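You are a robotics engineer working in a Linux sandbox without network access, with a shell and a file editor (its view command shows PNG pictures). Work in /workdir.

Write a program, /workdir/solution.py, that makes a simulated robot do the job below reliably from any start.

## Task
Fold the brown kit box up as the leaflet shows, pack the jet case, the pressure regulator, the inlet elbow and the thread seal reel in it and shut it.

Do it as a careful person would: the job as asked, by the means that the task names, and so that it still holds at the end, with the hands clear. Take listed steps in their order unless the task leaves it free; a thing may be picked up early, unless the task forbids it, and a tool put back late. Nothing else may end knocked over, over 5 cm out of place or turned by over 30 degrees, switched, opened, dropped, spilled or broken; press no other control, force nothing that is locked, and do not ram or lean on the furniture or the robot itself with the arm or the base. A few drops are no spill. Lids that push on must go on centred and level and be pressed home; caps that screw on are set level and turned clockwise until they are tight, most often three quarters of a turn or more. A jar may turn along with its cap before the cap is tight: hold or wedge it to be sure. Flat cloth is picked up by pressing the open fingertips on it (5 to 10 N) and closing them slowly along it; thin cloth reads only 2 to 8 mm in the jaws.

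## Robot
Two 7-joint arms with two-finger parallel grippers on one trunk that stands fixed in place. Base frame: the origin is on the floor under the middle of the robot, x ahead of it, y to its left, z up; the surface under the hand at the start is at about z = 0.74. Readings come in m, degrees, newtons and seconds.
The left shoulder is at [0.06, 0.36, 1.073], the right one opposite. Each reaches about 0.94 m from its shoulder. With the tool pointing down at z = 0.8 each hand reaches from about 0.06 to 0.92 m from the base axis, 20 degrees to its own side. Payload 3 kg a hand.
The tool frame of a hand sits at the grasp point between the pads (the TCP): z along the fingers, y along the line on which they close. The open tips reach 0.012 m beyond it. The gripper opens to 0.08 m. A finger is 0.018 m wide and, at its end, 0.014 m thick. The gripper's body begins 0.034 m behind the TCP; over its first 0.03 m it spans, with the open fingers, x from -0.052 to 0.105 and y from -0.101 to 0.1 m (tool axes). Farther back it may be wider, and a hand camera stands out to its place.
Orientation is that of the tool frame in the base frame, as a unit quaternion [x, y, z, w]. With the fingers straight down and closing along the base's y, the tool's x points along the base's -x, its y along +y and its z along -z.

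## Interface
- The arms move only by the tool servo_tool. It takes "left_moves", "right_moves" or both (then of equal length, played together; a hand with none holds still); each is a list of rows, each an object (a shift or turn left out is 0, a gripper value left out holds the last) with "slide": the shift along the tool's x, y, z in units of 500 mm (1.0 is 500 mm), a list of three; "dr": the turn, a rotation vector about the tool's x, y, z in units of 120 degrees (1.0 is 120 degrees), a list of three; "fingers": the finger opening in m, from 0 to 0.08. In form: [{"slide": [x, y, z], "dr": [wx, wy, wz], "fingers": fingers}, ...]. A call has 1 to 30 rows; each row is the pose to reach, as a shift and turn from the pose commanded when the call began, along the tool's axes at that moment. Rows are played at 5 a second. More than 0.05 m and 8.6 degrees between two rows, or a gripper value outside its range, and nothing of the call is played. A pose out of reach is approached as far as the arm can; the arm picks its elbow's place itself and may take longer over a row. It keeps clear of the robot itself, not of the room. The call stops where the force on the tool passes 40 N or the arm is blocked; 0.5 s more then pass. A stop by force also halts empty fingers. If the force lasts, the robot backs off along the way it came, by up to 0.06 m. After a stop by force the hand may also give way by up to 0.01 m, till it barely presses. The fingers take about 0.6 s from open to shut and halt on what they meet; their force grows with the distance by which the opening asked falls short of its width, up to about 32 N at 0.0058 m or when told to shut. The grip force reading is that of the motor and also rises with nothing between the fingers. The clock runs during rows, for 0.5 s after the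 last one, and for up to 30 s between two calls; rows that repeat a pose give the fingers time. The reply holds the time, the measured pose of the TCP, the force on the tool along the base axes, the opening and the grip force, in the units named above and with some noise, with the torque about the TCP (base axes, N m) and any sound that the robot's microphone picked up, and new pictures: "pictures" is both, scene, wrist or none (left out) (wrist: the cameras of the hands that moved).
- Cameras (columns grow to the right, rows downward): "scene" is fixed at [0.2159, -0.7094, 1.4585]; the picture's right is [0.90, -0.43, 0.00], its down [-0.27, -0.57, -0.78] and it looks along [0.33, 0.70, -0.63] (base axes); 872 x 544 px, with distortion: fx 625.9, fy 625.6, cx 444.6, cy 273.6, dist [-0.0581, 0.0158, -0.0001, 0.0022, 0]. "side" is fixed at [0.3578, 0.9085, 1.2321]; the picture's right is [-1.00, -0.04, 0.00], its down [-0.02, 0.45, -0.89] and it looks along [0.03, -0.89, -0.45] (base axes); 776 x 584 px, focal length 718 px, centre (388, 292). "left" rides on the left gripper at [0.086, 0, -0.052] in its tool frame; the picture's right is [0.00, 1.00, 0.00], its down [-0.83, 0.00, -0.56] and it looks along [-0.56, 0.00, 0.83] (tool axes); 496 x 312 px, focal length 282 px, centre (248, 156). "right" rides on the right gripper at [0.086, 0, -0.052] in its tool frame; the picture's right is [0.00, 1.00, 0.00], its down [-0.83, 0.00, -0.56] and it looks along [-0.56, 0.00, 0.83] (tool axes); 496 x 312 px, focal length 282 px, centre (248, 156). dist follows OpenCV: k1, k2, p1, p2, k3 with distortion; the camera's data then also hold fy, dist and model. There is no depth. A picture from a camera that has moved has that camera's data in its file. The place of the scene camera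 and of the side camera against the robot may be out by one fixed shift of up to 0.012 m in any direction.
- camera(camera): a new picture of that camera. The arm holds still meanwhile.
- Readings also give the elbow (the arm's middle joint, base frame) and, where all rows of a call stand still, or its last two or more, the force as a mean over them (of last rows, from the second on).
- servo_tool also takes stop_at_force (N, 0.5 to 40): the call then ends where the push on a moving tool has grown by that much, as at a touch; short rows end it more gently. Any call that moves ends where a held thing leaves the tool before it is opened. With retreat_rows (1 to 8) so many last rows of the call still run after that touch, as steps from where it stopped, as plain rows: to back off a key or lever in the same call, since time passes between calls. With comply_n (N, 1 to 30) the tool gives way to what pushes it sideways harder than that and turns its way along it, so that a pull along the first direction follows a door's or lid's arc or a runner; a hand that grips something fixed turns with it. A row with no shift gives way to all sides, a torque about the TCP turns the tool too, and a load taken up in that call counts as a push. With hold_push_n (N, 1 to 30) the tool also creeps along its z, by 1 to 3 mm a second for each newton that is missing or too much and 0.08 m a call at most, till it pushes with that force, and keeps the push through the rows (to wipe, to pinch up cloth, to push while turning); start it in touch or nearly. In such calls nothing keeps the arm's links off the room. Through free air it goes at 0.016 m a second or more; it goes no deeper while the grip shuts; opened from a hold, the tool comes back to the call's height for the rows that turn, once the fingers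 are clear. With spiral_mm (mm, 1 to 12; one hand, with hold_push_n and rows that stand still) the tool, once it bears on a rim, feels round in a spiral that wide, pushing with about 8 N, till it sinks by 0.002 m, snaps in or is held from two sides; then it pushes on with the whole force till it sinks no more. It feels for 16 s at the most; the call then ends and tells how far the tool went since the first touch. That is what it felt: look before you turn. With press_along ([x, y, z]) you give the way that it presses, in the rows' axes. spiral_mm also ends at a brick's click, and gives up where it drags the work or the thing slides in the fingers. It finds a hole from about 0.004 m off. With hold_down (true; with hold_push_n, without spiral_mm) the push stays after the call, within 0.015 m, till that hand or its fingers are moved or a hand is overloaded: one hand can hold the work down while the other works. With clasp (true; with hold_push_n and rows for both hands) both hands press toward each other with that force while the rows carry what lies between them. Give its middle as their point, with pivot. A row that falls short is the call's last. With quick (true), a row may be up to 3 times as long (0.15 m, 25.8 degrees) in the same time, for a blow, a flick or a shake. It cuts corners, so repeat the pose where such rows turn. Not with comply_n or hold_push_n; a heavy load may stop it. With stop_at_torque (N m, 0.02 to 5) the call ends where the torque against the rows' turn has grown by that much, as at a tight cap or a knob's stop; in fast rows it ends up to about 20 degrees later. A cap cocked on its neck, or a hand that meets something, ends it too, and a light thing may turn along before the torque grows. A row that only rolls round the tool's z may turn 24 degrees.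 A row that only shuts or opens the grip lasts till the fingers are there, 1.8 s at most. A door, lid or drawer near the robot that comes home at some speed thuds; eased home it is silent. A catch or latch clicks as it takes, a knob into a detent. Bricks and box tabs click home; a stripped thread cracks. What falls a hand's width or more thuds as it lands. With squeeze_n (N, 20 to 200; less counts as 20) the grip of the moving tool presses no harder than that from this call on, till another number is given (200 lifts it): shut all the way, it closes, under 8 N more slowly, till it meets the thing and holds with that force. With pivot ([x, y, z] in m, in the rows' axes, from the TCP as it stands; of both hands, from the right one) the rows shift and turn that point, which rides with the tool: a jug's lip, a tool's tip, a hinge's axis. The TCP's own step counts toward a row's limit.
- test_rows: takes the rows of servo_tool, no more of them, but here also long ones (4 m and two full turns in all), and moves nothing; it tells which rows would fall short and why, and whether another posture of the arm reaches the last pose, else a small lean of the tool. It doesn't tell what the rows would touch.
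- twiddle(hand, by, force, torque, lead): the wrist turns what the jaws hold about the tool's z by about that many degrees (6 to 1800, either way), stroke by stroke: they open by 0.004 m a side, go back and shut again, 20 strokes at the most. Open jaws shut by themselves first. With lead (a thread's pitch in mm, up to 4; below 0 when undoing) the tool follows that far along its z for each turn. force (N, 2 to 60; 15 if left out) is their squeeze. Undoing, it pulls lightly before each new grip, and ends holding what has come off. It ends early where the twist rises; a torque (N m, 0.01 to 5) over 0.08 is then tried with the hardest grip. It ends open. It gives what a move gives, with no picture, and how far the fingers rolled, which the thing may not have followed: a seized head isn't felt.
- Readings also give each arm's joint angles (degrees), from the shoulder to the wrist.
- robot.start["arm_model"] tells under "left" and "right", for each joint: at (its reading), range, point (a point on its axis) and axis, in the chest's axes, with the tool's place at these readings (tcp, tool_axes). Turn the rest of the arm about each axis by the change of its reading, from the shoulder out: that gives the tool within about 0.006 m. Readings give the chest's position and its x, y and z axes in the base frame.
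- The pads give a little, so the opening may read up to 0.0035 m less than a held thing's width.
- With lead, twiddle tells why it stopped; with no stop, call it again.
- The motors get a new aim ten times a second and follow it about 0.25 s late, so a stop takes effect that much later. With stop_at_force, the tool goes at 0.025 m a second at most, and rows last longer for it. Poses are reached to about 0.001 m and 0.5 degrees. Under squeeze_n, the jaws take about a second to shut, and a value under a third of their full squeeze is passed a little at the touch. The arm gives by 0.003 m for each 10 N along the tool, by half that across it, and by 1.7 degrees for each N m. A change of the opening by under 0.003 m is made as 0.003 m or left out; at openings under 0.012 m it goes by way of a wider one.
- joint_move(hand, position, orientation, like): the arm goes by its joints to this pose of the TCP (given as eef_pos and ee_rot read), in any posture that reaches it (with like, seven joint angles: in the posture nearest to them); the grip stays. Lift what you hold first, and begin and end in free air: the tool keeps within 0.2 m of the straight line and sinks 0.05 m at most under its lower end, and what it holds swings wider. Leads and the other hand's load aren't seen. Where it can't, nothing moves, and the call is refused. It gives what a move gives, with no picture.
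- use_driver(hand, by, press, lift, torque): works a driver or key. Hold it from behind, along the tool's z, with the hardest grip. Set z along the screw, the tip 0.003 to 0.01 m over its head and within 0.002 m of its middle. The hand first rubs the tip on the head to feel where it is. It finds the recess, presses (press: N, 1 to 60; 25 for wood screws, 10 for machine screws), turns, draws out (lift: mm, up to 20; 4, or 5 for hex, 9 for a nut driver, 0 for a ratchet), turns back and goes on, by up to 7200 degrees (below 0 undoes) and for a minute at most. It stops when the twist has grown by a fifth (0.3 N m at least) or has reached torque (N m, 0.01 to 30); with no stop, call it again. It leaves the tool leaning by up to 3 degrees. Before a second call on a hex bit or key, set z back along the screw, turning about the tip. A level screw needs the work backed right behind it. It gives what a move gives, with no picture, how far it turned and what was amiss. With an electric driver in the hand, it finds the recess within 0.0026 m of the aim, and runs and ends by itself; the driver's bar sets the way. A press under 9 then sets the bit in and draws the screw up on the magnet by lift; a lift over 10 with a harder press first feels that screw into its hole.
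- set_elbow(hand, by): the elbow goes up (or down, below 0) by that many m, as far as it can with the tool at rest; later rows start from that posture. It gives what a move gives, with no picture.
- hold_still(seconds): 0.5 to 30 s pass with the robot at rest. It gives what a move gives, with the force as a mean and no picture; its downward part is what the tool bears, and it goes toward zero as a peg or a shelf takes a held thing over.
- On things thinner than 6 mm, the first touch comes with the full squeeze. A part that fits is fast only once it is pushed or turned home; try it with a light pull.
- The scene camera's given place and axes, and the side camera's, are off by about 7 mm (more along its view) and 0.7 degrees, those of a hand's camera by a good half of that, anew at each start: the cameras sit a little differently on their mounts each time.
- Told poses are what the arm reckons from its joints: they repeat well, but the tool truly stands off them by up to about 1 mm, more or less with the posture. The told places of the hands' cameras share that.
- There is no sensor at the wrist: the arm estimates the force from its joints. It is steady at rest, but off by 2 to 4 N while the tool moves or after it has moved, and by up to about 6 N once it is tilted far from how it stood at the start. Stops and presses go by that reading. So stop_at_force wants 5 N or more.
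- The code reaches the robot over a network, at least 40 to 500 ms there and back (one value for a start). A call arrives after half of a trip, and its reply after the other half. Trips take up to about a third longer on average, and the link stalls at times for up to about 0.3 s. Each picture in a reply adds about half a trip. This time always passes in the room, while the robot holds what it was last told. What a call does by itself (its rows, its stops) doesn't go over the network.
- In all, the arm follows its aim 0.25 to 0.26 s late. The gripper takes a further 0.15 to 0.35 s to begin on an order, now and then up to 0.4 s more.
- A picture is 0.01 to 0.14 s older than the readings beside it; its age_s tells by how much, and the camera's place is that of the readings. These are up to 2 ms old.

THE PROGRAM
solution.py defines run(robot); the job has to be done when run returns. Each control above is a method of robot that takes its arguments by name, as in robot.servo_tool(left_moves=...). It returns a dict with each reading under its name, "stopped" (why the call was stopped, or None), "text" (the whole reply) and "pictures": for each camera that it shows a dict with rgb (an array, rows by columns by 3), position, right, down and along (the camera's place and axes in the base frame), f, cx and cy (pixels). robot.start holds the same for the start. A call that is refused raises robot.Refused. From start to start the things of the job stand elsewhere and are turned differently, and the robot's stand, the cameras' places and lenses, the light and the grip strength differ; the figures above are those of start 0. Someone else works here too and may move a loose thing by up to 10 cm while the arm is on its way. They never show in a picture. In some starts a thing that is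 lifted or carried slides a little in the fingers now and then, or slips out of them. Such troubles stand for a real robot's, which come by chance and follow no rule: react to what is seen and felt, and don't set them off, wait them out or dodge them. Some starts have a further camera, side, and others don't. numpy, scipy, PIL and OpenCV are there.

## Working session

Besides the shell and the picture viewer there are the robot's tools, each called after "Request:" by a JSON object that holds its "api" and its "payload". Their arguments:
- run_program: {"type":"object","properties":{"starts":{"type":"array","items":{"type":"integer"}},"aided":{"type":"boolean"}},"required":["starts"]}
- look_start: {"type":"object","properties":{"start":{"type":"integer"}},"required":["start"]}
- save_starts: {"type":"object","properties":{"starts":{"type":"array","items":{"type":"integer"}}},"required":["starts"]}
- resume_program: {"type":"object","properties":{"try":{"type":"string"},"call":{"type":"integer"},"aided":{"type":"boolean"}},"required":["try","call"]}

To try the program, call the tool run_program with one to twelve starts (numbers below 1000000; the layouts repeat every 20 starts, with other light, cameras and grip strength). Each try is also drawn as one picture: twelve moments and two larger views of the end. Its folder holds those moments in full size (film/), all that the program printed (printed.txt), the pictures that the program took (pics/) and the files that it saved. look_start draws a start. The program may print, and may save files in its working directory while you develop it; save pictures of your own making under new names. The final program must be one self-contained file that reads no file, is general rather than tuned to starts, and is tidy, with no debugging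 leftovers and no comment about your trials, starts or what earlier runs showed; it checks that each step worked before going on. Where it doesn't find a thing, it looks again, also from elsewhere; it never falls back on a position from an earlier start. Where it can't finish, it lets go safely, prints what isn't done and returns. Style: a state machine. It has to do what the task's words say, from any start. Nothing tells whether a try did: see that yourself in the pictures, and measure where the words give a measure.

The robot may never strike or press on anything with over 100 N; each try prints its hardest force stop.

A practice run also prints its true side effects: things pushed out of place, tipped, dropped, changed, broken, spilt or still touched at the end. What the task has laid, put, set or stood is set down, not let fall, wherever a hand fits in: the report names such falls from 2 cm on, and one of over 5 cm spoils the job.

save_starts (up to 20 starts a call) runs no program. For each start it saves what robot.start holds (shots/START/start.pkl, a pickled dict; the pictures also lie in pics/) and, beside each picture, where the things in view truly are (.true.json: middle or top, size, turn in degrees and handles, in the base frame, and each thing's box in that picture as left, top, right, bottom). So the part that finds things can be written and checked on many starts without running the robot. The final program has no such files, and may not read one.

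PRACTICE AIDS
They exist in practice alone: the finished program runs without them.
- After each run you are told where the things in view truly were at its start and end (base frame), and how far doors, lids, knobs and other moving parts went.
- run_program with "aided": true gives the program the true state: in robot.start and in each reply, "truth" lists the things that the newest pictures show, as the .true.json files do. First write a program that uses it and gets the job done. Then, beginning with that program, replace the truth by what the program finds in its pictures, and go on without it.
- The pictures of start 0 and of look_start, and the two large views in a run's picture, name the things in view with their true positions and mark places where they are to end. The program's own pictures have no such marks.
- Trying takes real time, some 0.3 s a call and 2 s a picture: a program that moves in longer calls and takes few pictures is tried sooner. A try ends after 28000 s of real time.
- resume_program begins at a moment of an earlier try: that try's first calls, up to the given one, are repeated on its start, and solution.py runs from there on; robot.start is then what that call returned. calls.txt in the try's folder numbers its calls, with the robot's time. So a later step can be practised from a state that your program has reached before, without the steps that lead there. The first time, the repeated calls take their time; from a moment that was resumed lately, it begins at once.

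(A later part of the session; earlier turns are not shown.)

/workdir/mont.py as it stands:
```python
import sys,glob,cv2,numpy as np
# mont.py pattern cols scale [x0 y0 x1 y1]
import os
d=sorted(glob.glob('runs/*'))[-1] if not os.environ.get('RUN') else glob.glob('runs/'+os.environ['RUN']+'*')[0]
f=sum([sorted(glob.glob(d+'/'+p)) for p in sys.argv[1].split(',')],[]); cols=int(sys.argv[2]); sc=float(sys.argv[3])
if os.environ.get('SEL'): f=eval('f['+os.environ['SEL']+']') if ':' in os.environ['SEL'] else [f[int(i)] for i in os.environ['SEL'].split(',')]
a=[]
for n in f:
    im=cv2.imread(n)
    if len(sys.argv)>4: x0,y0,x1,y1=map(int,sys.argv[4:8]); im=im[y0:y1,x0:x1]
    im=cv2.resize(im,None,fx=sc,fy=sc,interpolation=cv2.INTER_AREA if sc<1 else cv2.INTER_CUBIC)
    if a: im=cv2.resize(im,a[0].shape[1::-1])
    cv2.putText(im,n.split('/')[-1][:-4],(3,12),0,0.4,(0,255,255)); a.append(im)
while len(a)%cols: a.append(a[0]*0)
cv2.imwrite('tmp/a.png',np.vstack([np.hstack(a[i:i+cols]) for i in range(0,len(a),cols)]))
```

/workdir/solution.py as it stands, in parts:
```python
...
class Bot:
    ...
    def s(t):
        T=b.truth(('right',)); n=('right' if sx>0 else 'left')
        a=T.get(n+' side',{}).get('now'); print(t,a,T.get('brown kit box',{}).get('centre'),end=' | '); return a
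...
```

View /workdir/start0/pics/000_scene.png

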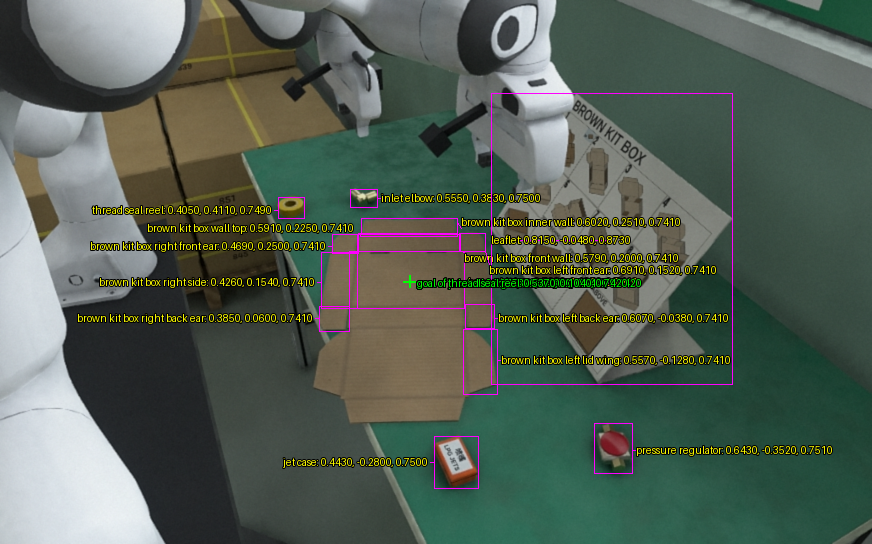

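```bash
cd /workdir && ls -la tmp pics runs | head -80; python3 -c "
import json
for t in json.load(open('shots/13/pics/000_scene.true.json')) if isinstance(json.load(open('shots/13/pics/000_scene.true.json')),list) else [json.load(open('shots/13/pics/000_scene.true.json'))]: print(t)
"
```

```text
pics:
total 8
drwxr-xr-x 2 agent agent 4096 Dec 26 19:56 .
drwxr-xr-x 7 agent agent 4096 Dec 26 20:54 ..

runs:
total 60
drwxr-xr-x 15 agent agent 4096 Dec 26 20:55 .
drwxr-xr-x  7 agent agent 4096 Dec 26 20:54 ..
drwxr-xr-x  4 agent agent 4096 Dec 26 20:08 002_start6
drwxr-xr-x  4 agent agent 4096 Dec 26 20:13 003_start6
drwxr-xr-x  4 agent agent 4096 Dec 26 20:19 004_start13
drwxr-xr-x  4 agent agent 4096 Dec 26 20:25 005_start13
drwxr-xr-x  4 agent agent 4096 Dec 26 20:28 006_start13
drwxr-xr-x  4 agent agent 4096 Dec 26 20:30 007_start9
drwxr-xr-x  4 agent agent 4096 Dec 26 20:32 008_start13
drwxr-xr-x  4 agent agent 4096 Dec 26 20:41 009_start13
drwxr-xr-x  4 agent agent 4096 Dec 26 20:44 010_start13
drwxr-xr-x  4 agent agent 4096 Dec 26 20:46 011_start13
drwxr-xr-x  4 agent agent 4096 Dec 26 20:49 012_start13
drwxr-xr-x  4 agent agent 4096 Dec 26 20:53 013_start13
drwxr-xr-x  4 agent agent 4096 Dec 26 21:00 014_start13

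tmp:
total 11924
drwxr-xr-x 2 agent agent    4096 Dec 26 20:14 .
drwxr-xr-x 7 agent agent    4096 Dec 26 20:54 ..
-rw-r--r-- 1 agent agent 3132450 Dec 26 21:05 a.png
-rw-r--r-- 1 agent agent  696742 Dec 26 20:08 blank.png
-rw-r--r-- 1 agent agent 1216647 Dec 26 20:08 leaf.png
-rw-r--r-- 1 agent agent 3496252 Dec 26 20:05 scenes0.png
-rw-r--r-- 1 agent agent 3646316 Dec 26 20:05 scenes1.png
{'time_s': 0.0, 'things': [{'name': 'brown kit box', 'centre': [0.565, -0.047, 0.741], 'size': [0.192, 0.156, 0.002], 'yaw': 10.0, 'tilt': 0, 'foot_top_z': [0.74, 0.742], 'box': [408, 275, 536, 390]}, {'name': 'jet case', 'centre': [0.357, -0.238, 0.75], 'size': [0.06, 0.036, 0.02], 'yaw': 70.0, 'tilt': 0, 'foot_top_z': [0.74, 0.76], 'box': [319, 276, 351, 300]}, {'name': 'brown kit box inside', 'top': [0.565, -0.045, 0.742], 'size': [0.166, 0.121], 'yaw': 10.0}, {'name': 'pressure regulator', 'centre': [0.691, -0.398, 0.751], 'size': [0.066, 0.04, 0.022], 'yaw': 170.0, 'tilt': 0, 'foot_top_z': [0.74, 0.762], 'box': [308, 457, 339, 502]}, {'name': 'inlet elbow', 'centre': [0.355, 0.31, 0.75], 'size': [0.042, 0.042, 0.021], 'yaw': 160.0, 'tilt': 0, 'foot_top_z': [0.74, 0.761], 'box': [549, 178, 569, 198]}, {'name': 'thread seal reel', 'centre': [0.546, 0.339, 0.749], 'size': [0.052, 0.049, 0.018], 'yaw': 58.0, 'tilt': 0, 'foot_top_z': [0.74, 0.758], 'box': [608, 230, 635, 254]}, {'name': 'brown kit box left front ear', 'centre': [0.463, -0.171, 0.741], 'handles': [[0.478, -0.191, 0.741]], 'moves': 'turns', 'axis': [-0.98, -0.17, 0.0], 'pivot': [0.458, -0.142, 0.741], 'now': -0.0, 'shut_open': [90.0, 0.0], 'box': [372, 300, 407, 333]}, {'name': 'brown kit box right lid wing', 'centre': [0.639, 0.175, 0.741], 'handles': [[0.652, 0.19, 0.741]], 'moves': 'turns', 'axis': [0.17, -0.98, 0.0],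 'pivot': [0.62, 0.169, 0.741], 'now': 0.0, 'shut_open': [90.0, 0.0], 'box': [555, 285, 613, 327]}, {'name': 'brown kit box lid flap', 'centre': [0.513, 0.246, 0.741], 'handles': [[0.511, 0.26, 0.741]], 'moves': 'turns', 'axis': [0.98, 0.17, 0.0], 'pivot': [0.517, 0.225, 0.741], 'now': 0.0, 'shut_open': [90.0, 0.0], 'box': [541, 223, 611, 282]}, {'name': 'brown kit box wall top', 'centre': [0.588, -0.176, 0.741], 'moves': 'turns', 'axis': [-0.98, -0.17, 0.0], 'pivot': [0.587, -0.173, 0.741], 'now': -0.0, 'shut_open': [90.0, 0.0], 'box': [385, 333, 450, 409]}, {'name': 'brown kit box front wall', 'centre': [0.583, -0.149, 0.741], 'moves': 'turns', 'axis': [-0.98, -0.17, 0.0], 'pivot': [0.578, -0.124, 0.741], 'now': -0.0, 'shut_open': [90.0, 0.0], 'box': [386, 317, 472, 408]}, {'name': 'brown kit box inner wall', 'centre': [0.593, -0.204, 0.741], 'handles': [[0.596, -0.22, 0.741]], 'moves': 'turns', 'axis': [-0.98, -0.17, 0.0], 'pivot': [0.588, -0.179, 0.741], 'now': -0.0, 'shut_open': [90.0, 0.0], 'box': [364, 334, 447, 424]}, {'name': 'brown kit box left side', 'centre': [0.445, -0.068, 0.741], 'moves': 'turns', 'axis': [-0.17, 0.98, 0.0], 'pivot': [0.47, -0.063, 0.741], 'now': 0.0, 'shut_open': [90.0, 0.0], 'box': [393, 261, 467, 316]}, {'name': 'brown kit box lid', 'centre': [0.53, 0.153, 0.741], 'moves': 'turns', 'axis': [0.98, 0.17, 0.0], 'pivot': [0.542, 0.08, 0.741], 'now': 0.0, 'shut_open': [90.0, 0.0], 'box': [489, 228, 603, 324]}, {'name': 'brown kit box right back ear', 'centre': [0.666, 0.076, 0.741], 'handles': [[0.659, 0.096, 0.741]], 'moves': 'turns', 'axis': [0.98, 0.17, 0.0], 'pivot': [0.672, 0.049, 0.741], 'now': 0.0, 'shut_open': [90.0, 0.0], 'box': [536, 326, 570, 359]}, {'name': 'brown kit box back wall', 'centre': [0.547, 0.055, 0.741], 'moves': 'turns',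 'axis': [0.98, 0.17, 0.0], 'pivot': [0.551, 0.03, 0.741], 'now': -0.0, 'shut_open': [90.0, 0.0], 'box': [469, 262, 554, 340]}]}
```

View /workdir/tmp/leaf.png

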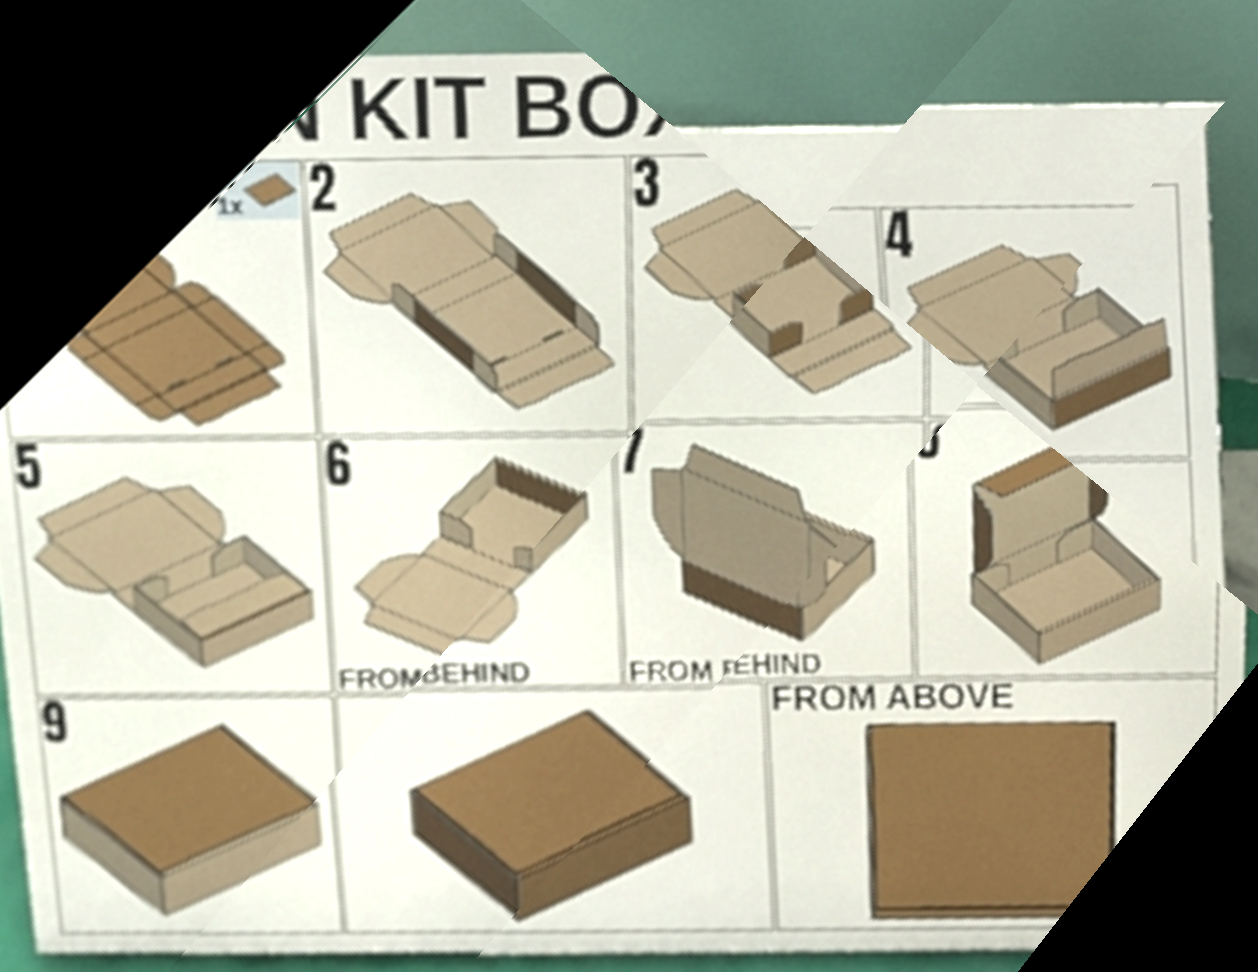

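View /workdir/tmp/blank.png

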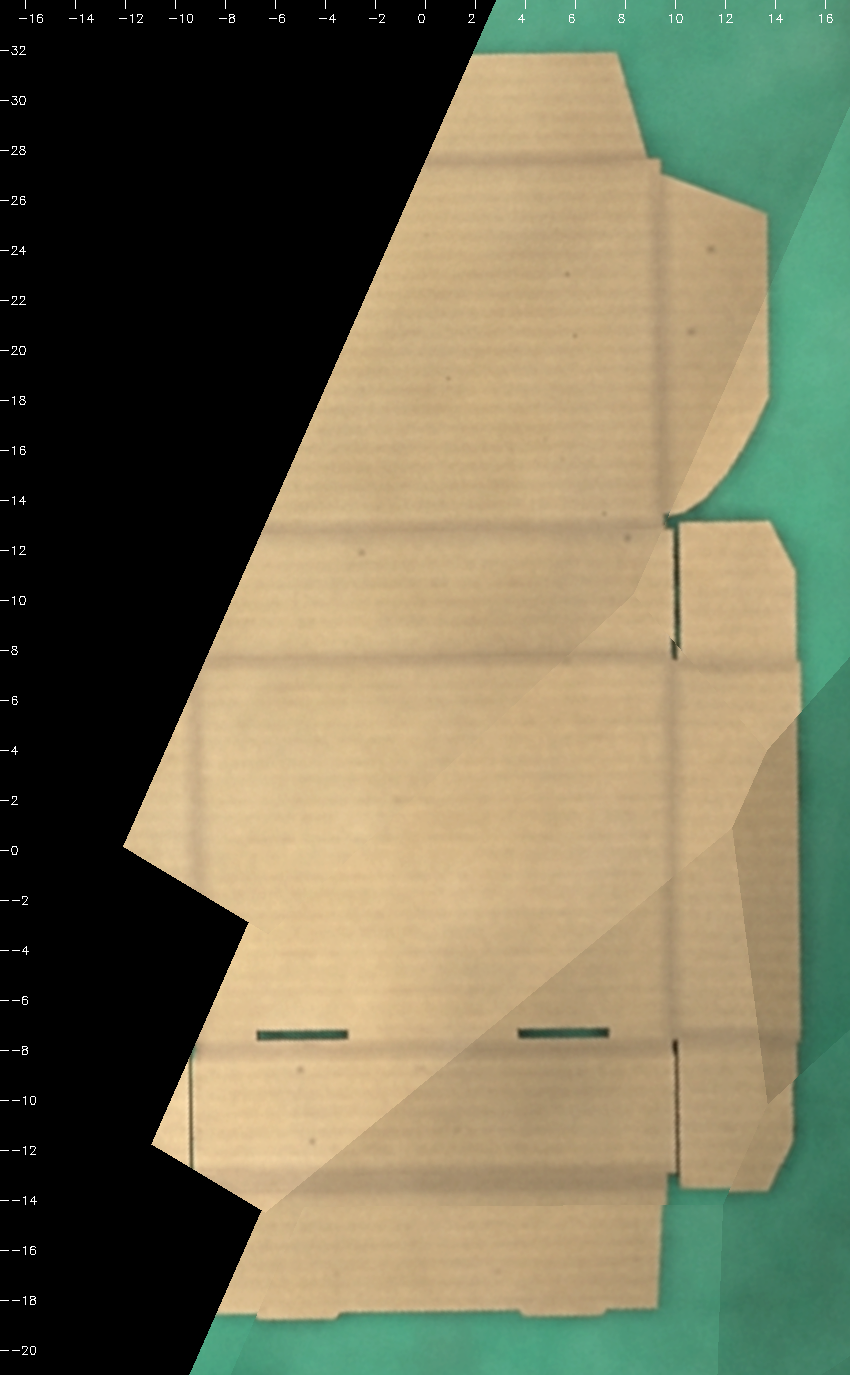

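```bash
cd /workdir && cat > lib1.py <<'EOF'
import numpy as np, cv2
from scipy.spatial.transform import Rotation as Rot
np.set_printoptions(precision=4,suppress=True,linewidth=200)
def unit(v):
    v=np.asarray(v,float); return v/np.linalg.norm(v)
def frame(z,x):
    z=unit(z); x=np.asarray(x,float); x=unit(x-z*(x@z)); return np.column_stack([x,np.cross(z,x),z])
def rot(axis,deg): return Rot.from_rotvec(unit(axis)*np.radians(deg)).as_matrix()
def cs(a): return np.cos(np.radians(a)),np.sin(np.radians(a))
X,Y,Z=np.eye(3)
V=lambda *a: np.array(a,float)
TIP=0.0122
SH={'left side':'LS','right side':'RS','left front ear':'LFE','right front ear':'RFE','left back ear':'LBE','right back ear':'RBE','front wall':'FW','wall top':'WT','inner wall':'IW','back wall':'BW','lid':'LID','lid flap':'FL','left lid wing':'LW','right lid wing':'RW'}
class Bot:
    def __init__(s,robot,C=(0.565,-0.047),yaw=10):
        s.r=robot; s.last=robot.start; s.n=0
        s.cmd={h:s.pose(h) for h in('left','right')}
        s.setbox(C,yaw)
    def setbox(s,C,yaw): s.C=V(C[0],C[1],0.74); s.RB=rot(Z,yaw); s.yaw=yaw
    def pose(s,h): return np.array(s.last[h+'_eef_pos']),Rot.from_quat(s.last[h+'_ee_rot']).as_matrix()
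    def F(s,h): return (s.RB.T@np.array(s.last[h+'_force'])).round(1)
    def at(s,p,R,off=(0,0,TIP)):
        "world pose with the tool point off at box point p, box orientation R"
        return (s.C+s.RB@(np.array(p,float)-R@np.array(off,float)),s.RB@R)
    def path(s,step=0.04,rs=8.0,log=False,**kw):
        "waypoints (p,R[,g[,step]])"
        P={h:[s.cmd[h]]+list(kw.pop(h)) for h in('left','right') if h in kw}
        rows={h:[] for h in P}
        for i in range(len(next(iter(P.values())))-1):
            n=1
            for h,w in P.items():
                st=w[i+1][3] if len(w[i+1])>3 else step
                n=max(n,np.ceil(np.linalg.norm(w[i+1][0]-w[i][0])/st-1e-6),np.ceil(np.degrees(Rot.from_matrix(w[i][1].T@w[i+1][1]).magnitude())/rs))
            for h,w in P.items():
                rv=Rot.from_matrix(w[i][1].T@w[i+1][1]).as_rotvec()
                for k in range(1,int(n)+1):
                    rows[h].append((w[i][0]+(w[i+1][0]-w[i][0])*k/n,w[i][1]@Rot.from_rotvec(rv*k/n).as_matrix(),w[i+1][2] if len(w[i+1])>2 else None))
        N=len(next(iter(rows.values()))); a=0
        while a<N:
            e=min(N,a+30)
            for h in P:
                for k in range(a,e):
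                    if Rot.from_matrix(s.cmd[h][1].T@rows[h][k][1]).magnitude()>2.0: e=min(e,k);break
            args={}
            for h in P:
                p0,R0=s.cmd[h]; L=[]
                for p,R,g in rows[h][a:e]:
                    d={'slide':list(R0.T@(p-p0)/0.5),'dr':list(np.degrees(Rot.from_matrix(R0.T@R).as_rotvec())/120)}
                    if g is not None: d['fingers']=float(g)
                    L.append(d)
                args[h+'_moves']=L
            s.last=s.r.servo_tool(**args,**kw); s.n+=1
            bad=False
            for h in P:
                s.cmd[h]=rows[h][e-1][:2]
                p,R=s.pose(h); dp=s.RB.T@(p-s.cmd[h][0]); dr=np.degrees(Rot.from_matrix(R.T@s.cmd[h][1]).magnitude())
                short='short' in s.last['text'] or np.linalg.norm(dp)>0.02 or dr>6
                if log or short: print(' ',h[0],'err',(dp*1000).round(1),round(dr,1),'F',s.F(h),'w',s.last[h+'_gripper_width'])
                if short: print('SHORT',s.last['text'][:200]); bad=True
                if s.last['stopped'] or 'hold_push_n' in kw or short: s.cmd[h]=(p,R)
            t=s.last['text']
            for wd in ('click','thud','crack','tear','sound'):
                if wd in t: print('  SOUND',[l for l in t.split('\n') if wd in l][0][:150]); break
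            if s.last['stopped']:
                if 'as was asked' not in s.last['stopped']:
                    print('STOP',s.last['clock'],s.last['stopped'][:130],{h:s.RB.T@(s.pose(h)[0]-s.C) for h in P})
                    s.cmd={h:s.pose(h) for h in s.cmd}
                return False
            if bad: return False
            a=e
        return True
    def go(s,h,*w,**kw): return s.path(**{h:w},**kw)
    def by(s,h,d,g=None,**kw): return s.go(h,(s.cmd[h][0]+s.RB@np.array(d),s.cmd[h][1],g),**kw)
    def grip(s,h,g,**kw): return s.by(h,[0,0,0],g=g,**kw)
    def see(s,tag='',cams=('scene',),upd=False):
        T={}
        for c in cams:
            r=s.r.camera(camera=c); s.n+=1
            T.update({t['name'].replace('brown kit box ',''):t for t in r['truth']})
        B=T.get('brown kit box')
        if B and upd: s.setbox(B['centre'],B['yaw'])
        s.T=T; s.A={SH[n]:t['now'] for n,t in T.items() if n in SH}
        print(f"#{s.n} {tag} t{s.last['clock']:.0f}",B and (B['centre'],B['yaw'],B['tilt']),' '.join(f'{n}={a:.0f}' for n,a in sorted(s.A.items()) if abs(a)>0.5))
        return s.A
def hold(b,h,p,R,off,press=0.008):
    p=V(*p)
    b.go(h,b.at(p+0.07*Z,R,off)+(0.08,),b.at(p+0.006*Z,R,off))
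    b.go(h,b.at(p+0.002*Z,R,off)+(None,0.002),b.at(p-0.002*Z,R,off)+(None,0.001),b.at(p-press*Z,R,off)+(None,0.002),log=True)
EOF
cat > f1.py <<'EOF'
def fold(b,h,hinge,out,L,cam,top=178,rpush=None):
    "pad-lift a flat panel and fold it right over. hinge point, outward direction, panel length"
    hinge=V(*hinge); out=V(*out)
    R=rot(np.cross(Z,out),1.8)@frame(-Z,cam)
    sg=np.sign(R[:,1]@out); off=(0,0.04*sg,TIP)
    P=lambda u,z,st=0.04: b.at(hinge+out*u+Z*(z+0.0005),R,off)+(0.08,st)
    r=L-0.005
    b.go(h,P(L+0.007,0.09),P(L+0.007,0.02))
    def stroke(a1):
        b.go(h,P(L+0.007,0.003,0.01),P(L+0.007,-0.001,0.001),P(r+0.001,-0.001,0.002),*[P(r*cs(a)[0],r*cs(a)[1],0.01) for a in np.linspace(0,a1,int(a1/5)+1)],log=True)
    stroke(35); b.see('s1'); b.go(h,P(L+0.007,0.03))
    stroke(50); b.see('s2')
    rp=rpush or L-0.012
    b.go(h,P(0.6*L*0.9,0.62*L,0.008),P(0.001,rp,0.008),*[P(rp*cs(a)[0]+0.001*cs(a)[1],0.001+rp*cs(a)[1]-0.001*cs(a)[0],0.008) for a in np.linspace(90,165,7)],log=True)
    b.see('165')
    return P
def run(robot):
    b=Bot(robot)
    RL=rot(X,-40)@frame(-Z,-Y)
    b.go('right',b.at((0.1,-0.1,0.12),frame(-Z,-Y)))
    for sx in (1,-1):
        hold(b,'left',(-0.025*sx,0.04,0.002),RL,(-0.0088,0,TIP),0.009)
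        P=fold(b,'right',(0.096*sx,-0.05,0),(sx,0,0),0.05,-Y)
        for z in (0.006,0.002,-0.002):
            b.go('right',P(-0.038,z,0.002),log=True); b.see(z)
        for k in range(2):
            b.go('right',*[P(0.042*cs(a)[0]+0.002,0.004+0.042*cs(a)[1],0.015) for a in np.linspace(165,60,6)]); b.see('rel')
            if k==0 and sx>0:
                b.go('right',*[P(0.038*cs(a)[0],0.002+0.038*cs(a)[1],0.012) for a in np.linspace(75,170,7)],P(-0.038,0.0,0.002),log=True); b.see('again')
            else: break
        b.by('right',[0,0,0.06]); b.by('left',[0,0,0.05])
        b.see('done',upd=True)
EOF
cat lib1.py f1.py > solution.py
```

```text
(no output)
```

Request:
{"api": "run_program", "payload": {"starts": [13], "aided": true}}

```text
start 13: the program ran to its end; ended at 75 s after 47 calls; force stops 1, the hardest at 40 N; side effects: none; picture: runs/015_start13/film.png
truly, at the start (base frame, m): brown kit box middle [0.565, -0.047, 0.741], turned 10.0 degrees; jet case middle [0.357, -0.238, 0.75], turned 70.0 degrees; brown kit box inside top [0.565, -0.045, 0.742], turned 10.0 degrees; pressure regulator middle [0.691, -0.398, 0.751], turned 170.0 degrees; inlet elbow middle [0.355, 0.31, 0.75], turned 160.0 degrees; thread seal reel middle [0.546, 0.339, 0.749], turned 58.0 degrees; brown kit box left front ear middle [0.463, -0.171, 0.741], turned to -0.0 degrees (shut 90.0, open 0.0); brown kit box right lid wing middle [0.639, 0.175, 0.741], turned to 0.0 degrees (shut 90.0, open 0.0); brown kit box lid flap middle [0.513, 0.246, 0.741], turned to 0.0 degrees (shut 90.0, open 0.0); brown kit box wall top middle [0.588, -0.176, 0.741], turned to -0.0 degrees (shut 90.0, open 0.0); brown kit box front wall middle [0.583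, -0.149, 0.741], turned to -0.0 degrees (shut 90.0, open 0.0); brown kit box inner wall middle [0.593, -0.204, 0.741], turned to -0.0 degrees (shut 90.0, open 0.0); brown kit box left side middle [0.445, -0.068, 0.741], turned to 0.0 degrees (shut 90.0, open 0.0); brown kit box lid middle [0.53, 0.153, 0.741], turned to 0.0 degrees (shut 90.0, open 0.0); brown kit box right back ear middle [0.666, 0.076, 0.741], turned to 0.0 degrees (shut 90.0, open 0.0); brown kit box back wall middle [0.547, 0.055, 0.741], turned to -0.0 degrees (shut 90.0, open 0.0)
truly, at the end (base frame, m): brown kit box middle [0.528, -0.047, 0.741], turned 1.0 degrees; jet case middle [0.357, -0.238, 0.75], turned 70.0 degrees; brown kit box inside top [0.528, -0.045, 0.742], turned 1.0 degrees; pressure regulator middle [0.691, -0.398, 0.751], turned 170.0 degrees; inlet elbow middle [0.355, 0.31, 0.75], turned 160.0 degrees; thread seal reel middle [0.546, 0.339, 0.749], turned 58.0 degrees; brown kit box back wall middle [0.527, 0.057, 0.741], turned to 0.0 degrees (shut 90.0, open 0.0); brown kit box right side middle [0.639, -0.045, 0.762], turned to 54.3 degrees (shut 90.0, open 0.0); brown kit box right back ear middle [0.638, 0.058, 0.762], turned to 0.1 degrees (shut 90.0, open 0.0); brown kit box left side middle [0.407, -0.049, 0.742], turned to 1.1 degrees (shut 90.0, open 0.0); brown kit box left front ear middle [0.409, -0.153, 0.742], turned to 0.1 degrees (shut 90.0, open 0.0); brown kit box front wall middle [0.53, -0.15, 0.741], turned to 0.0 degrees (shut 90.0, open 0.0); brown kit box wall top middle [0.53, -0.178, 0.741], turned to 0.0 degrees (shut 90.0, open 0.0); brown kit box left back ear middle [0.405, 0.054, 0.742], turned to 0.8 degrees (shut 90.0, open 0.0);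 brown kit box right front ear middle [0.641, -0.149, 0.762], turned to -0.0 degrees (shut 90.0, open 0.0); brown kit box lid middle [0.525, 0.156, 0.741], turned to -0.0 degrees (shut 90.0, open 0.0)
truly, parts that move: brown kit box left front ear turns from 90 (shut) to 0 (open) degrees: -0 at the start, -0 to 0.1 on the way, 0.1 at the end; brown kit box right lid wing turns from 90 (shut) to 0 (open) degrees: 0 at the start, 0 to 0 on the way, 0 at the end; brown kit box lid flap turns from 90 (shut) to 0 (open) degrees: 0 at the start, 0 to 0 on the way, 0 at the end; brown kit box wall top turns from 90 (shut) to 0 (open) degrees: -0 at the start, -0 to -0 on the way, 0 at the end; brown kit box front wall turns from 90 (shut) to 0 (open) degrees: -0 at the start, -0 to -0 on the way, 0 at the end; brown kit box inner wall turns from 90 (shut) to 0 (open) degrees: -0 at the start, -0 to -0 on the way, 0 at the end; brown kit box left side turns from 90 (shut) to 0 (open) degrees: 0 at the start, 0 to 1.1 on the way, 1.1 at the end; brown kit box lid turns from 90 (shut) to 0 (open) degrees: 0 at the start, -0.2 to 0 on the way, -0 at the end
  l err [-0.4 -0.1  9.4] 0.2 F [-4.2  2.4 23.6] w 0.08
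  r err [ 0.2 -0.5  0.7] 0.2 F [-0.8  0.   0.1] w 0.08
#6 s1 t16 ([0.564, -0.048, 0.741], 9.0, 0) RS=10
  r err [ 0.4 -0.  -0.1] 0.1 F [ 3.8  0.1 -0.8] w 0.08
#9 s2 t22 ([0.564, -0.048, 0.741], 9.0, 0) RS=54
  r err [16.6 -1.5 23.2] 5.0 F [2.3 1.7 6. ] w 0.08
SHORT clock: 26.9
left_eef_pos: [0.5305, -0.012, 0.7581]
left_ee_rot: [0.711, -0.613, 0.261, 0.224]
left_force: [-2.6, 3.3, 6.2]
left_wrist_torque: [0.09, 0.59, -0.39]
left_gripper_width: 0.08
left_grip_for
STOP 26.9 stopped in row 18 (right hand): the force on the tool passed its limit at 40 N (the readings are from after the stop); the command {'right': array([ 0.0366, -0.0515,  0.049 ])}
#11 165 t27 ([0.54, -0.048, 0.741], 5.0, 0) RS=82
  r err [ 0.3 -0.5 -0.5] 0.7 F [4.  0.1 3.2] w 0.08
#13 0.006 t31 ([0.531, -0.047, 0.741], 2.0, 0) RS=87
  r err [ 0.6 -0.5  3. ] 0.4 F [ 1.9 -0.9 10.6] w 0.08
#15 0.002 t32 ([0.531, -0.047, 0.741], 2.0, 0) RS=87
  r err [ 1.7 -0.3  6.4] 0.5 F [ 0.9 -1.5 17.3] w 0.08
#17 -0.002 t33 ([0.531, -0.047, 0.741], 2.0, 0) RS=87
#19 rel t36 ([0.528, -0.047, 0.741], 1.0, 0) LBE=1 RS=60
  r err [ 1.4 -0.4  4.4] 0.4 F [ 2.1 -1.9 13.2] w 0.08
#21 again t40 ([0.528, -0.047, 0.741], 1.0, 0) LBE=1 RS=80
#23 rel t43 ([0.527, -0.047, 0.741], 1.0, 0) LBE=1 RS=60
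#26 done t45 ([0.527, -0.047, 0.741], 1.0, 0) LBE=1 RS=59
  l err [ 0.2 -0.8  9.5] 0.5 F [-6.8  1.8 25. ] w 0.08
  r err [-1.8 -0.2  2. ] 1.2 F [-0.7 -0.1 -0.6] w 0.08
#31 s1 t56 ([0.528, -0.047, 0.741], 1.0, 0) LBE=1 LS=1 RS=54
  r err [-1.1  0.   1.3] 1.2 F [-1.9  0.7 -0.2] w 0.08
#34 s2 t62 ([0.529, -0.047, 0.741], 1.0, 0) LBE=1 LS=1 RS=54
  r err [-2.  -0.4 -0.2] 1.3 F [-0.1  0.2  0.8] w 0.08
#36 165 t66 ([0.529, -0.047, 0.741], 1.0, 0) LBE=1 LS=1 RS=54
  r err [-2.2 -0.4  0.6] 1.3 F [0.  1.2 1. ] w 0.08
#38 0.006 t68 ([0.529, -0.047, 0.741], 1.0, 0) LBE=1 LS=1 RS=54
  r err [-2.1 -0.1  0.4] 1.3 F [0.  0.9 0.4] w 0.08
#40 0.002 t69 ([0.529, -0.047, 0.741], 1.0, 0) LBE=1 LS=1 RS=54
  r err [-2.1 -0.2  3. ] 1.6 F [-1.7  0.6  8. ] w 0.08
#42 -0.002 t70 ([0.529, -0.047, 0.741], 1.0, 0) LBE=1 LS=1 RS=54
#44 rel t73 ([0.529, -0.047, 0.741], 1.0, 0) LBE=1 LS=1 RS=54
#47 done t75 ([0.528, -0.047, 0.741], 1.0, 0) LBE=1 LS=1 RS=54
```

```bash
cd /workdir && cat runs/015_start13/calls.txt | cut -c1-220 | head -30; ls runs/015_start13/pics | head -50; SEL=1:5 python3 mont.py 'pics/*scene.png' 2 2.0 330 130 700 420
```

```text
1 3.2 s servo_tool
2 7.0 s servo_tool
3 9.5 s servo_tool
4 11.5 s servo_tool
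5 16.1 s servo_tool
6 16.2 s camera
7 17.1 s servo_tool
8 22.5 s servo_tool
9 22.6 s camera
10 26.9 s servo_tool
11 27.0 s camera
12 31.2 s servo_tool
13 31.3 s camera
14 32.3 s servo_tool
15 32.4 s camera
16 33.4 s servo_tool
17 33.5 s camera
18 36.5 s servo_tool
19 36.6 s camera
20 39.8 s servo_tool
21 39.9 s camera
22 42.7 s servo_tool
23 42.8 s camera
24 43.8 s servo_tool
25 44.9 s servo_tool
26 45.0 s camera
27 46.3 s servo_tool
28 48.9 s servo_tool
29 51.2 s servo_tool
30 55.8 s servo_tool
000_left.json
000_left.png
000_right.json
000_right.png
000_scene.json
000_scene.png
000_side.json
000_side.png
008_scene.json
008_scene.png
012_scene.json
012_scene.png
014_scene.json
014_scene.png
016_scene.json
016_scene.png
018_scene.json
018_scene.png
020_scene.json
020_scene.png
022_scene.json
022_scene.png
024_scene.json
024_scene.png
026_scene.json
026_scene.png
029_scene.json
029_scene.png
035_scene.json
035_scene.png
039_scene.json
039_scene.png
041_scene.json
041_scene.png
043_scene.json
043_scene.png
045_scene.json
045_scene.png
047_scene.json
047_scene.png
049_scene.json
049_scene.png
052_scene.json
052_scene.png
```

View /workdir/tmp/a.png

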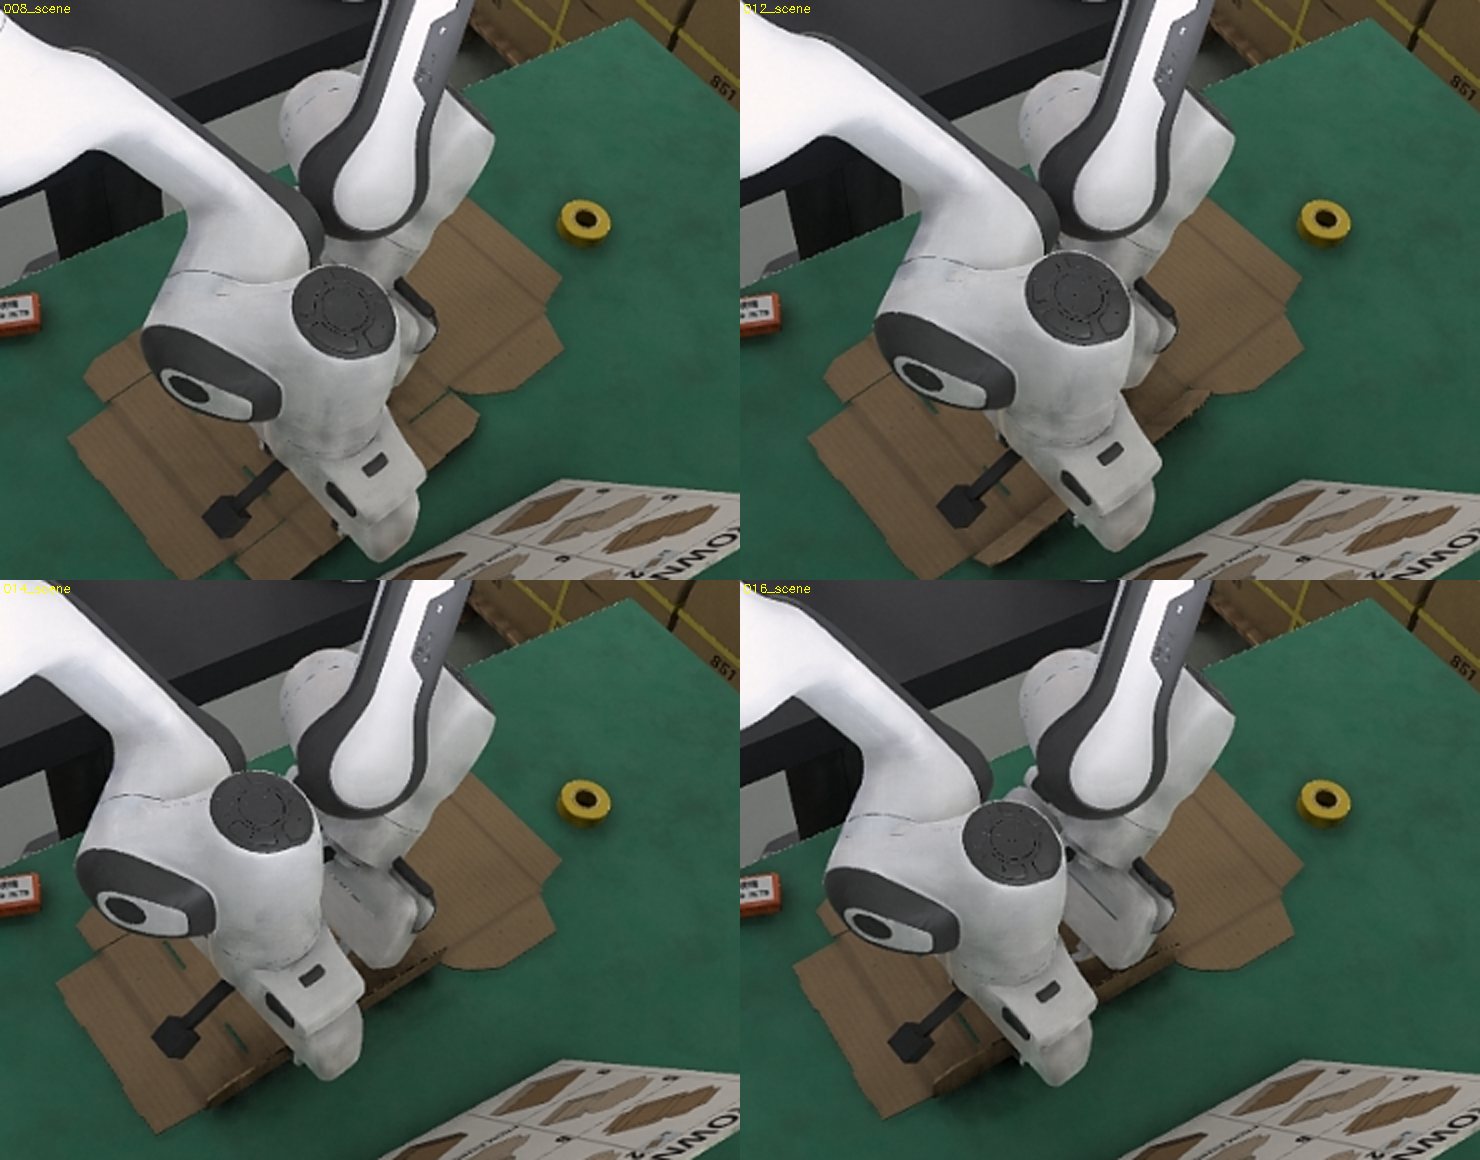

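```bash
cd /workdir && python3 - <<'EOF'
s=open('lib1.py').read()
s=s.replace("short='short' in s.last['text'] or np.linalg.norm(dp)>0.02 or dr>6","short=not s.last['stopped'] and (np.linalg.norm(dp)>0.02 or dr>6 or 'fell short' in s.last['text'])")
s=s.replace("print('SHORT',s.last['text'][:200])","print('SHORT',s.last['text'][-300:])")
s=s.replace("    def go(s,h,*w,**kw)","    def sync(s,h): s.cmd[h]=s.pose(h)\n    def go(s,h,*w,**kw)")
s=s.replace("b.at(p+0.006*Z,R,off))\n","b.at(p+0.008*Z,R,off)); b.sync(h)\n")
open('lib1.py','w').write(s)
EOF
cat > f1.py <<'EOF'
def fold(b,h,hinge,out,L,cam,top=178,rpush=None):
    "pad-lift a flat panel and fold it right over. hinge point, outward direction, panel length"
    hinge=V(*hinge); out=V(*out)
    R=rot(np.cross(Z,out),1.8)@frame(-Z,cam)
    sg=np.sign(R[:,1]@out); off=(0,0.04*sg,TIP)
    P=lambda u,z,st=0.04: b.at(hinge+out*u+Z*(z+0.0005),R,off)+(0.08,st)
    r=L-0.005
    b.go(h,P(L+0.007,0.09),P(L+0.007,0.01)); b.sync(h)
    def stroke(a1):
        b.go(h,P(L+0.007,0.003,0.01),P(L+0.007,-0.001,0.001),P(r+0.001,-0.001,0.002),*[P(r*cs(a)[0],r*cs(a)[1],0.01) for a in np.linspace(0,a1,int(a1/5)+1)],log=True)
    for k in range(3):
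        stroke(50); A=b.see('s',('right',))
        if A.get('RS' if out[0]>0 else 'LS',0)>35: break
        b.go(h,P(L+0.007,0.04))
    rp=rpush or L-0.012
    b.go(h,P(0.6*L*0.9,0.62*L,0.008),P(0.001,rp,0.008),*[P(rp*cs(a)[0]+0.001*cs(a)[1],0.001+rp*cs(a)[1]-0.001*cs(a)[0],0.008) for a in np.linspace(90,165,7)],log=True)
    b.see('165')
    return P
def run(robot):
    b=Bot(robot)
    RL=rot(X,-40)@frame(-Z,-Y)
    b.go('right',b.at((0.1,-0.1,0.12),frame(-Z,-Y)))
    for sx in (1,-1):
        hold(b,'left',(-0.02*sx,0.122,0.002),RL,(-0.0088,0,TIP),0.009)
        P=fold(b,'right',(0.096*sx,0.025,0),(sx,0,0),0.05,-Y)
        for z in (0.006,0.002,-0.002):
            b.go('right',P(-0.038,z,0.002),log=True); b.see(z,('right',))
        for k in range(2):
            b.go('right',*[P(0.042*cs(a)[0]+0.002,0.004+0.042*cs(a)[1],0.015) for a in np.linspace(165,60,6)]); b.see('rel',('right',))
            if k==0 and sx>0:
                b.go('right',*[P(0.038*cs(a)[0],0.002+0.038*cs(a)[1],0.012) for a in np.linspace(75,170,7)],P(-0.038,0.0,0.002),log=True); b.see('again',('right',))
            else: break
        b.by('right',[0,0,0.06]); b.by('left',[0,0,0.05])
        b.see('done',upd=True)
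EOF
cat lib1.py f1.py > solution.py
```

```text
(no output)
```

Request:
{"api": "run_program", "payload": {"starts": [13], "aided": true}}

```text
start 13: the program ran to its end; ended at 68 s after 44 calls; force stops 0; side effects: none; picture: runs/016_start13/film.png
truly, at the start (base frame, m): brown kit box middle [0.565, -0.047, 0.741], turned 10.0 degrees; jet case middle [0.357, -0.238, 0.75], turned 70.0 degrees; brown kit box inside top [0.565, -0.045, 0.742], turned 10.0 degrees; pressure regulator middle [0.691, -0.398, 0.751], turned 170.0 degrees; inlet elbow middle [0.355, 0.31, 0.75], turned 160.0 degrees; thread seal reel middle [0.546, 0.339, 0.749], turned 58.0 degrees; brown kit box left front ear middle [0.463, -0.171, 0.741], turned to -0.0 degrees (shut 90.0, open 0.0); brown kit box right lid wing middle [0.639, 0.175, 0.741], turned to 0.0 degrees (shut 90.0, open 0.0); brown kit box lid flap middle [0.513, 0.246, 0.741], turned to 0.0 degrees (shut 90.0, open 0.0); brown kit box wall top middle [0.588, -0.176, 0.741], turned to -0.0 degrees (shut 90.0, open 0.0); brown kit box front wall middle [0.583, -0.149, 0.741], turned to -0.0 degrees (shut 90.0, open 0.0); brown kit box inner wall middle [0.593, -0.204, 0.741], turned to -0.0 degrees (shut 90.0, open 0.0); brown kit box left side middle [0.445, -0.068, 0.741], turned to 0.0 degrees (shut 90.0, open 0.0); brown kit box lid middle [0.53, 0.153, 0.741], turned to 0.0 degrees (shut 90.0, open 0.0); brown kit box right back ear middle [0.666, 0.076, 0.741], turned to 0.0 degrees (shut 90.0, open 0.0); brown kit box back wall middle [0.547, 0.055, 0.741], turned to -0.0 degrees (shut 90.0, open 0.0)
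truly, at the end (base frame, m): brown kit box middle [0.57, -0.045, 0.741], turned 11.0 degrees; jet case middle [0.357, -0.238, 0.75], turned 70.0 degrees; brown kit box inside top [0.57, -0.044, 0.743], turned 11.0 degrees; pressure regulator middle [0.691, -0.398, 0.751], turned 170.0 degrees; inlet elbow middle [0.355, 0.31, 0.75], turned 160.0 degrees; thread seal reel middle [0.546, 0.339, 0.749], turned 58.0 degrees; brown kit box back wall middle [0.551, 0.056, 0.741], turned to -0.0 degrees (shut 90.0, open 0.0); brown kit box left side middle [0.475, -0.063, 0.767], turned to 89.0 degrees (shut 90.0, open 0.0); brown kit box right back ear middle [0.657, 0.074, 0.766], turned to -23.8 degrees (shut 90.0, open 0.0); brown kit box lid middle [0.532, 0.154, 0.741], turned to 0.0 degrees (shut 90.0, open 0.0); brown kit box left back ear middle [0.442, 0.03, 0.766], turned to -33.2 degrees (shut 90.0, open 0.0); brown kit box right lid wing middle [0.641, 0.178, 0.741], turned to 0.1 degrees (shut 90.0, open 0.0); brown kit box right side middle [0.665, -0.027, 0.767], turned to 89.3 degrees (shut 90.0, open 0.0); brown kit box left front ear middle [0.478, -0.164, 0.766], turned to -33.0 degrees (shut 90.0, open 0.0); brown kit box left lid wing middle [0.422, 0.136, 0.741], turned to 0.0 degrees (shut 90.0, open 0.0); brown kit box lid flap middle [0.514, 0.247, 0.741], turned to -0.0 degrees (shut 90.0, open 0.0)
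truly, parts that move: brown kit box left front ear turns from 90 (shut) to 0 (open) degrees: -0 at the start, -59.3 to -0 on the way, -33 at the end; brown kit box right lid wing turns from 90 (shut) to 0 (open) degrees: 0 at the start, 0 to 0.1 on the way, 0.1 at the end; brown kit box lid flap turns from 90 (shut) to 0 (open) degrees: 0 at the start, 0 to 0 on the way, -0 at the end; brown kit box wall top turns from 90 (shut) to 0 (open) degrees: -0 at the start, -0 to -0 on the way, -0 at the end; brown kit box front wall turns from 90 (shut) to 0 (open) degrees: -0 at the start, -0.3 to -0 on the way, 0 at the end; brown kit box inner wall turns from 90 (shut) to 0 (open) degrees: -0 at the start, -0 to -0 on the way, -0 at the end; brown kit box left side turns from 90 (shut) to 0 (open) degrees: 0 at the start, 0 to 161.2 on the way, 89 at the end; brown kit box lid turns from 90 (shut) to 0 (open) degrees: 0 at the start, 0 to 0.8 on the way, 0 at the end
  l err [ 0.2 -0.1  9.5] 0.2 F [-6.1  1.1 22.5] w 0.08
  r err [ 3.5 -3.   2.3] 1.0 F [ 8.6 -3.5  3.8] w 0.08
#6 s t17 ([0.563, -0.048, 0.741], 9.0, 0) LID=1 RS=47
  r err [ 4.8  0.1 11.6] 2.4 F [ 1.6  0.2 21.9] w 0.08
#8 165 t21 ([0.567, -0.047, 0.741], 10.0, 0) LID=1 RBE=-11 RFE=-10 RS=145
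  r err [ 4.6  0.2 13.8] 2.8 F [ 0.3 -0.9 27.4] w 0.08
#10 0.006 t23 ([0.567, -0.047, 0.741], 10.0, 0) LID=1 RBE=-24 RFE=-24 RS=150
  r err [ 4.5  0.4 15.8] 2.9 F [-4.3 -2.4 31.7] w 0.0796
#12 0.002 t24 ([0.567, -0.047, 0.741], 10.0, 0) LID=1 RBE=-32 RFE=-32 RS=153
  r err [ 4.5  0.5 16.9] 3.2 F [-6.3 -3.4 35.2] w 0.0792
#14 -0.002 t25 ([0.567, -0.047, 0.741], 10.0, 0) LID=1 RBE=-45 RFE=-44 RS=156
#16 rel t28 ([0.566, -0.047, 0.741], 10.0, 0) LID=1 RBE=-24 RFE=-24 RS=88
  r err [ 4.  -0.1 15.8] 3.0 F [-3.8 -3.  31.7] w 0.0796
#18 again t31 ([0.566, -0.047, 0.741], 10.0, 0) LID=1 RBE=-41 RFE=-41 RS=155
#20 rel t34 ([0.566, -0.047, 0.741], 10.0, 0) LID=1 RBE=-24 RFE=-24 RS=89
#23 done t36 ([0.566, -0.046, 0.741], 10.0, 0) RBE=-24 RFE=-24 RS=89
  l err [ 0.2 -0.1  9.3] 0.5 F [-6.9  2.1 25. ] w 0.08
  r err [0.8 0.5 0.2] 0.3 F [-1.9  0.1  0.8] w 0.08
#28 s t48 ([0.571, -0.046, 0.741], 11.0, 0) LBE=1 LID=1 LS=6 RBE=-24 RS=89
  r err [-0.7  0.3 -0.9] 0.4 F [-5.5  1.6 -0.8] w 0.08
#31 s t55 ([0.571, -0.046, 0.741], 11.0, 0) LBE=1 LID=1 LS=49 RBE=-24 RS=89
  r err [-2.2  0.6  8.7] 1.9 F [-15.3  -7.1  25.8] w 0.08
#33 165 t59 ([0.571, -0.046, 0.741], 11.0, 0) LBE=-12 LFE=-10 LID=1 LS=146 RBE=-24 RS=89
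  r err [-1.7  0.7 11.6] 2.2 F [-15.4  -5.9  31. ] w 0.08
#35 0.006 t61 ([0.571, -0.046, 0.741], 11.0, 0) LBE=-26 LFE=-26 LID=1 LS=151 RBE=-24 RS=89
  r err [-0.5  0.8 13.5] 2.2 F [-12.9  -5.8  33.3] w 0.08
#37 0.002 t62 ([0.571, -0.046, 0.741], 11.0, 0) LBE=-38 LFE=-38 LID=1 LS=155 RBE=-24 RS=89
  r err [ 1.   0.9 14.1] 2.1 F [-8.8 -5.2 32.7] w 0.08
#39 -0.002 t63 ([0.571, -0.046, 0.741], 11.0, 0) LBE=-60 LFE=-59 LID=1 LS=161 RBE=-24 RS=89
#41 rel t66 ([0.571, -0.046, 0.741], 11.0, 0) LBE=-33 LFE=-33 LID=1 LS=89 RBE=-24 RS=89
#44 done t68 ([0.57, -0.045, 0.741], 11.0, 0) LBE=-33 LFE=-33 LS=89 RBE=-24 RS=89
```

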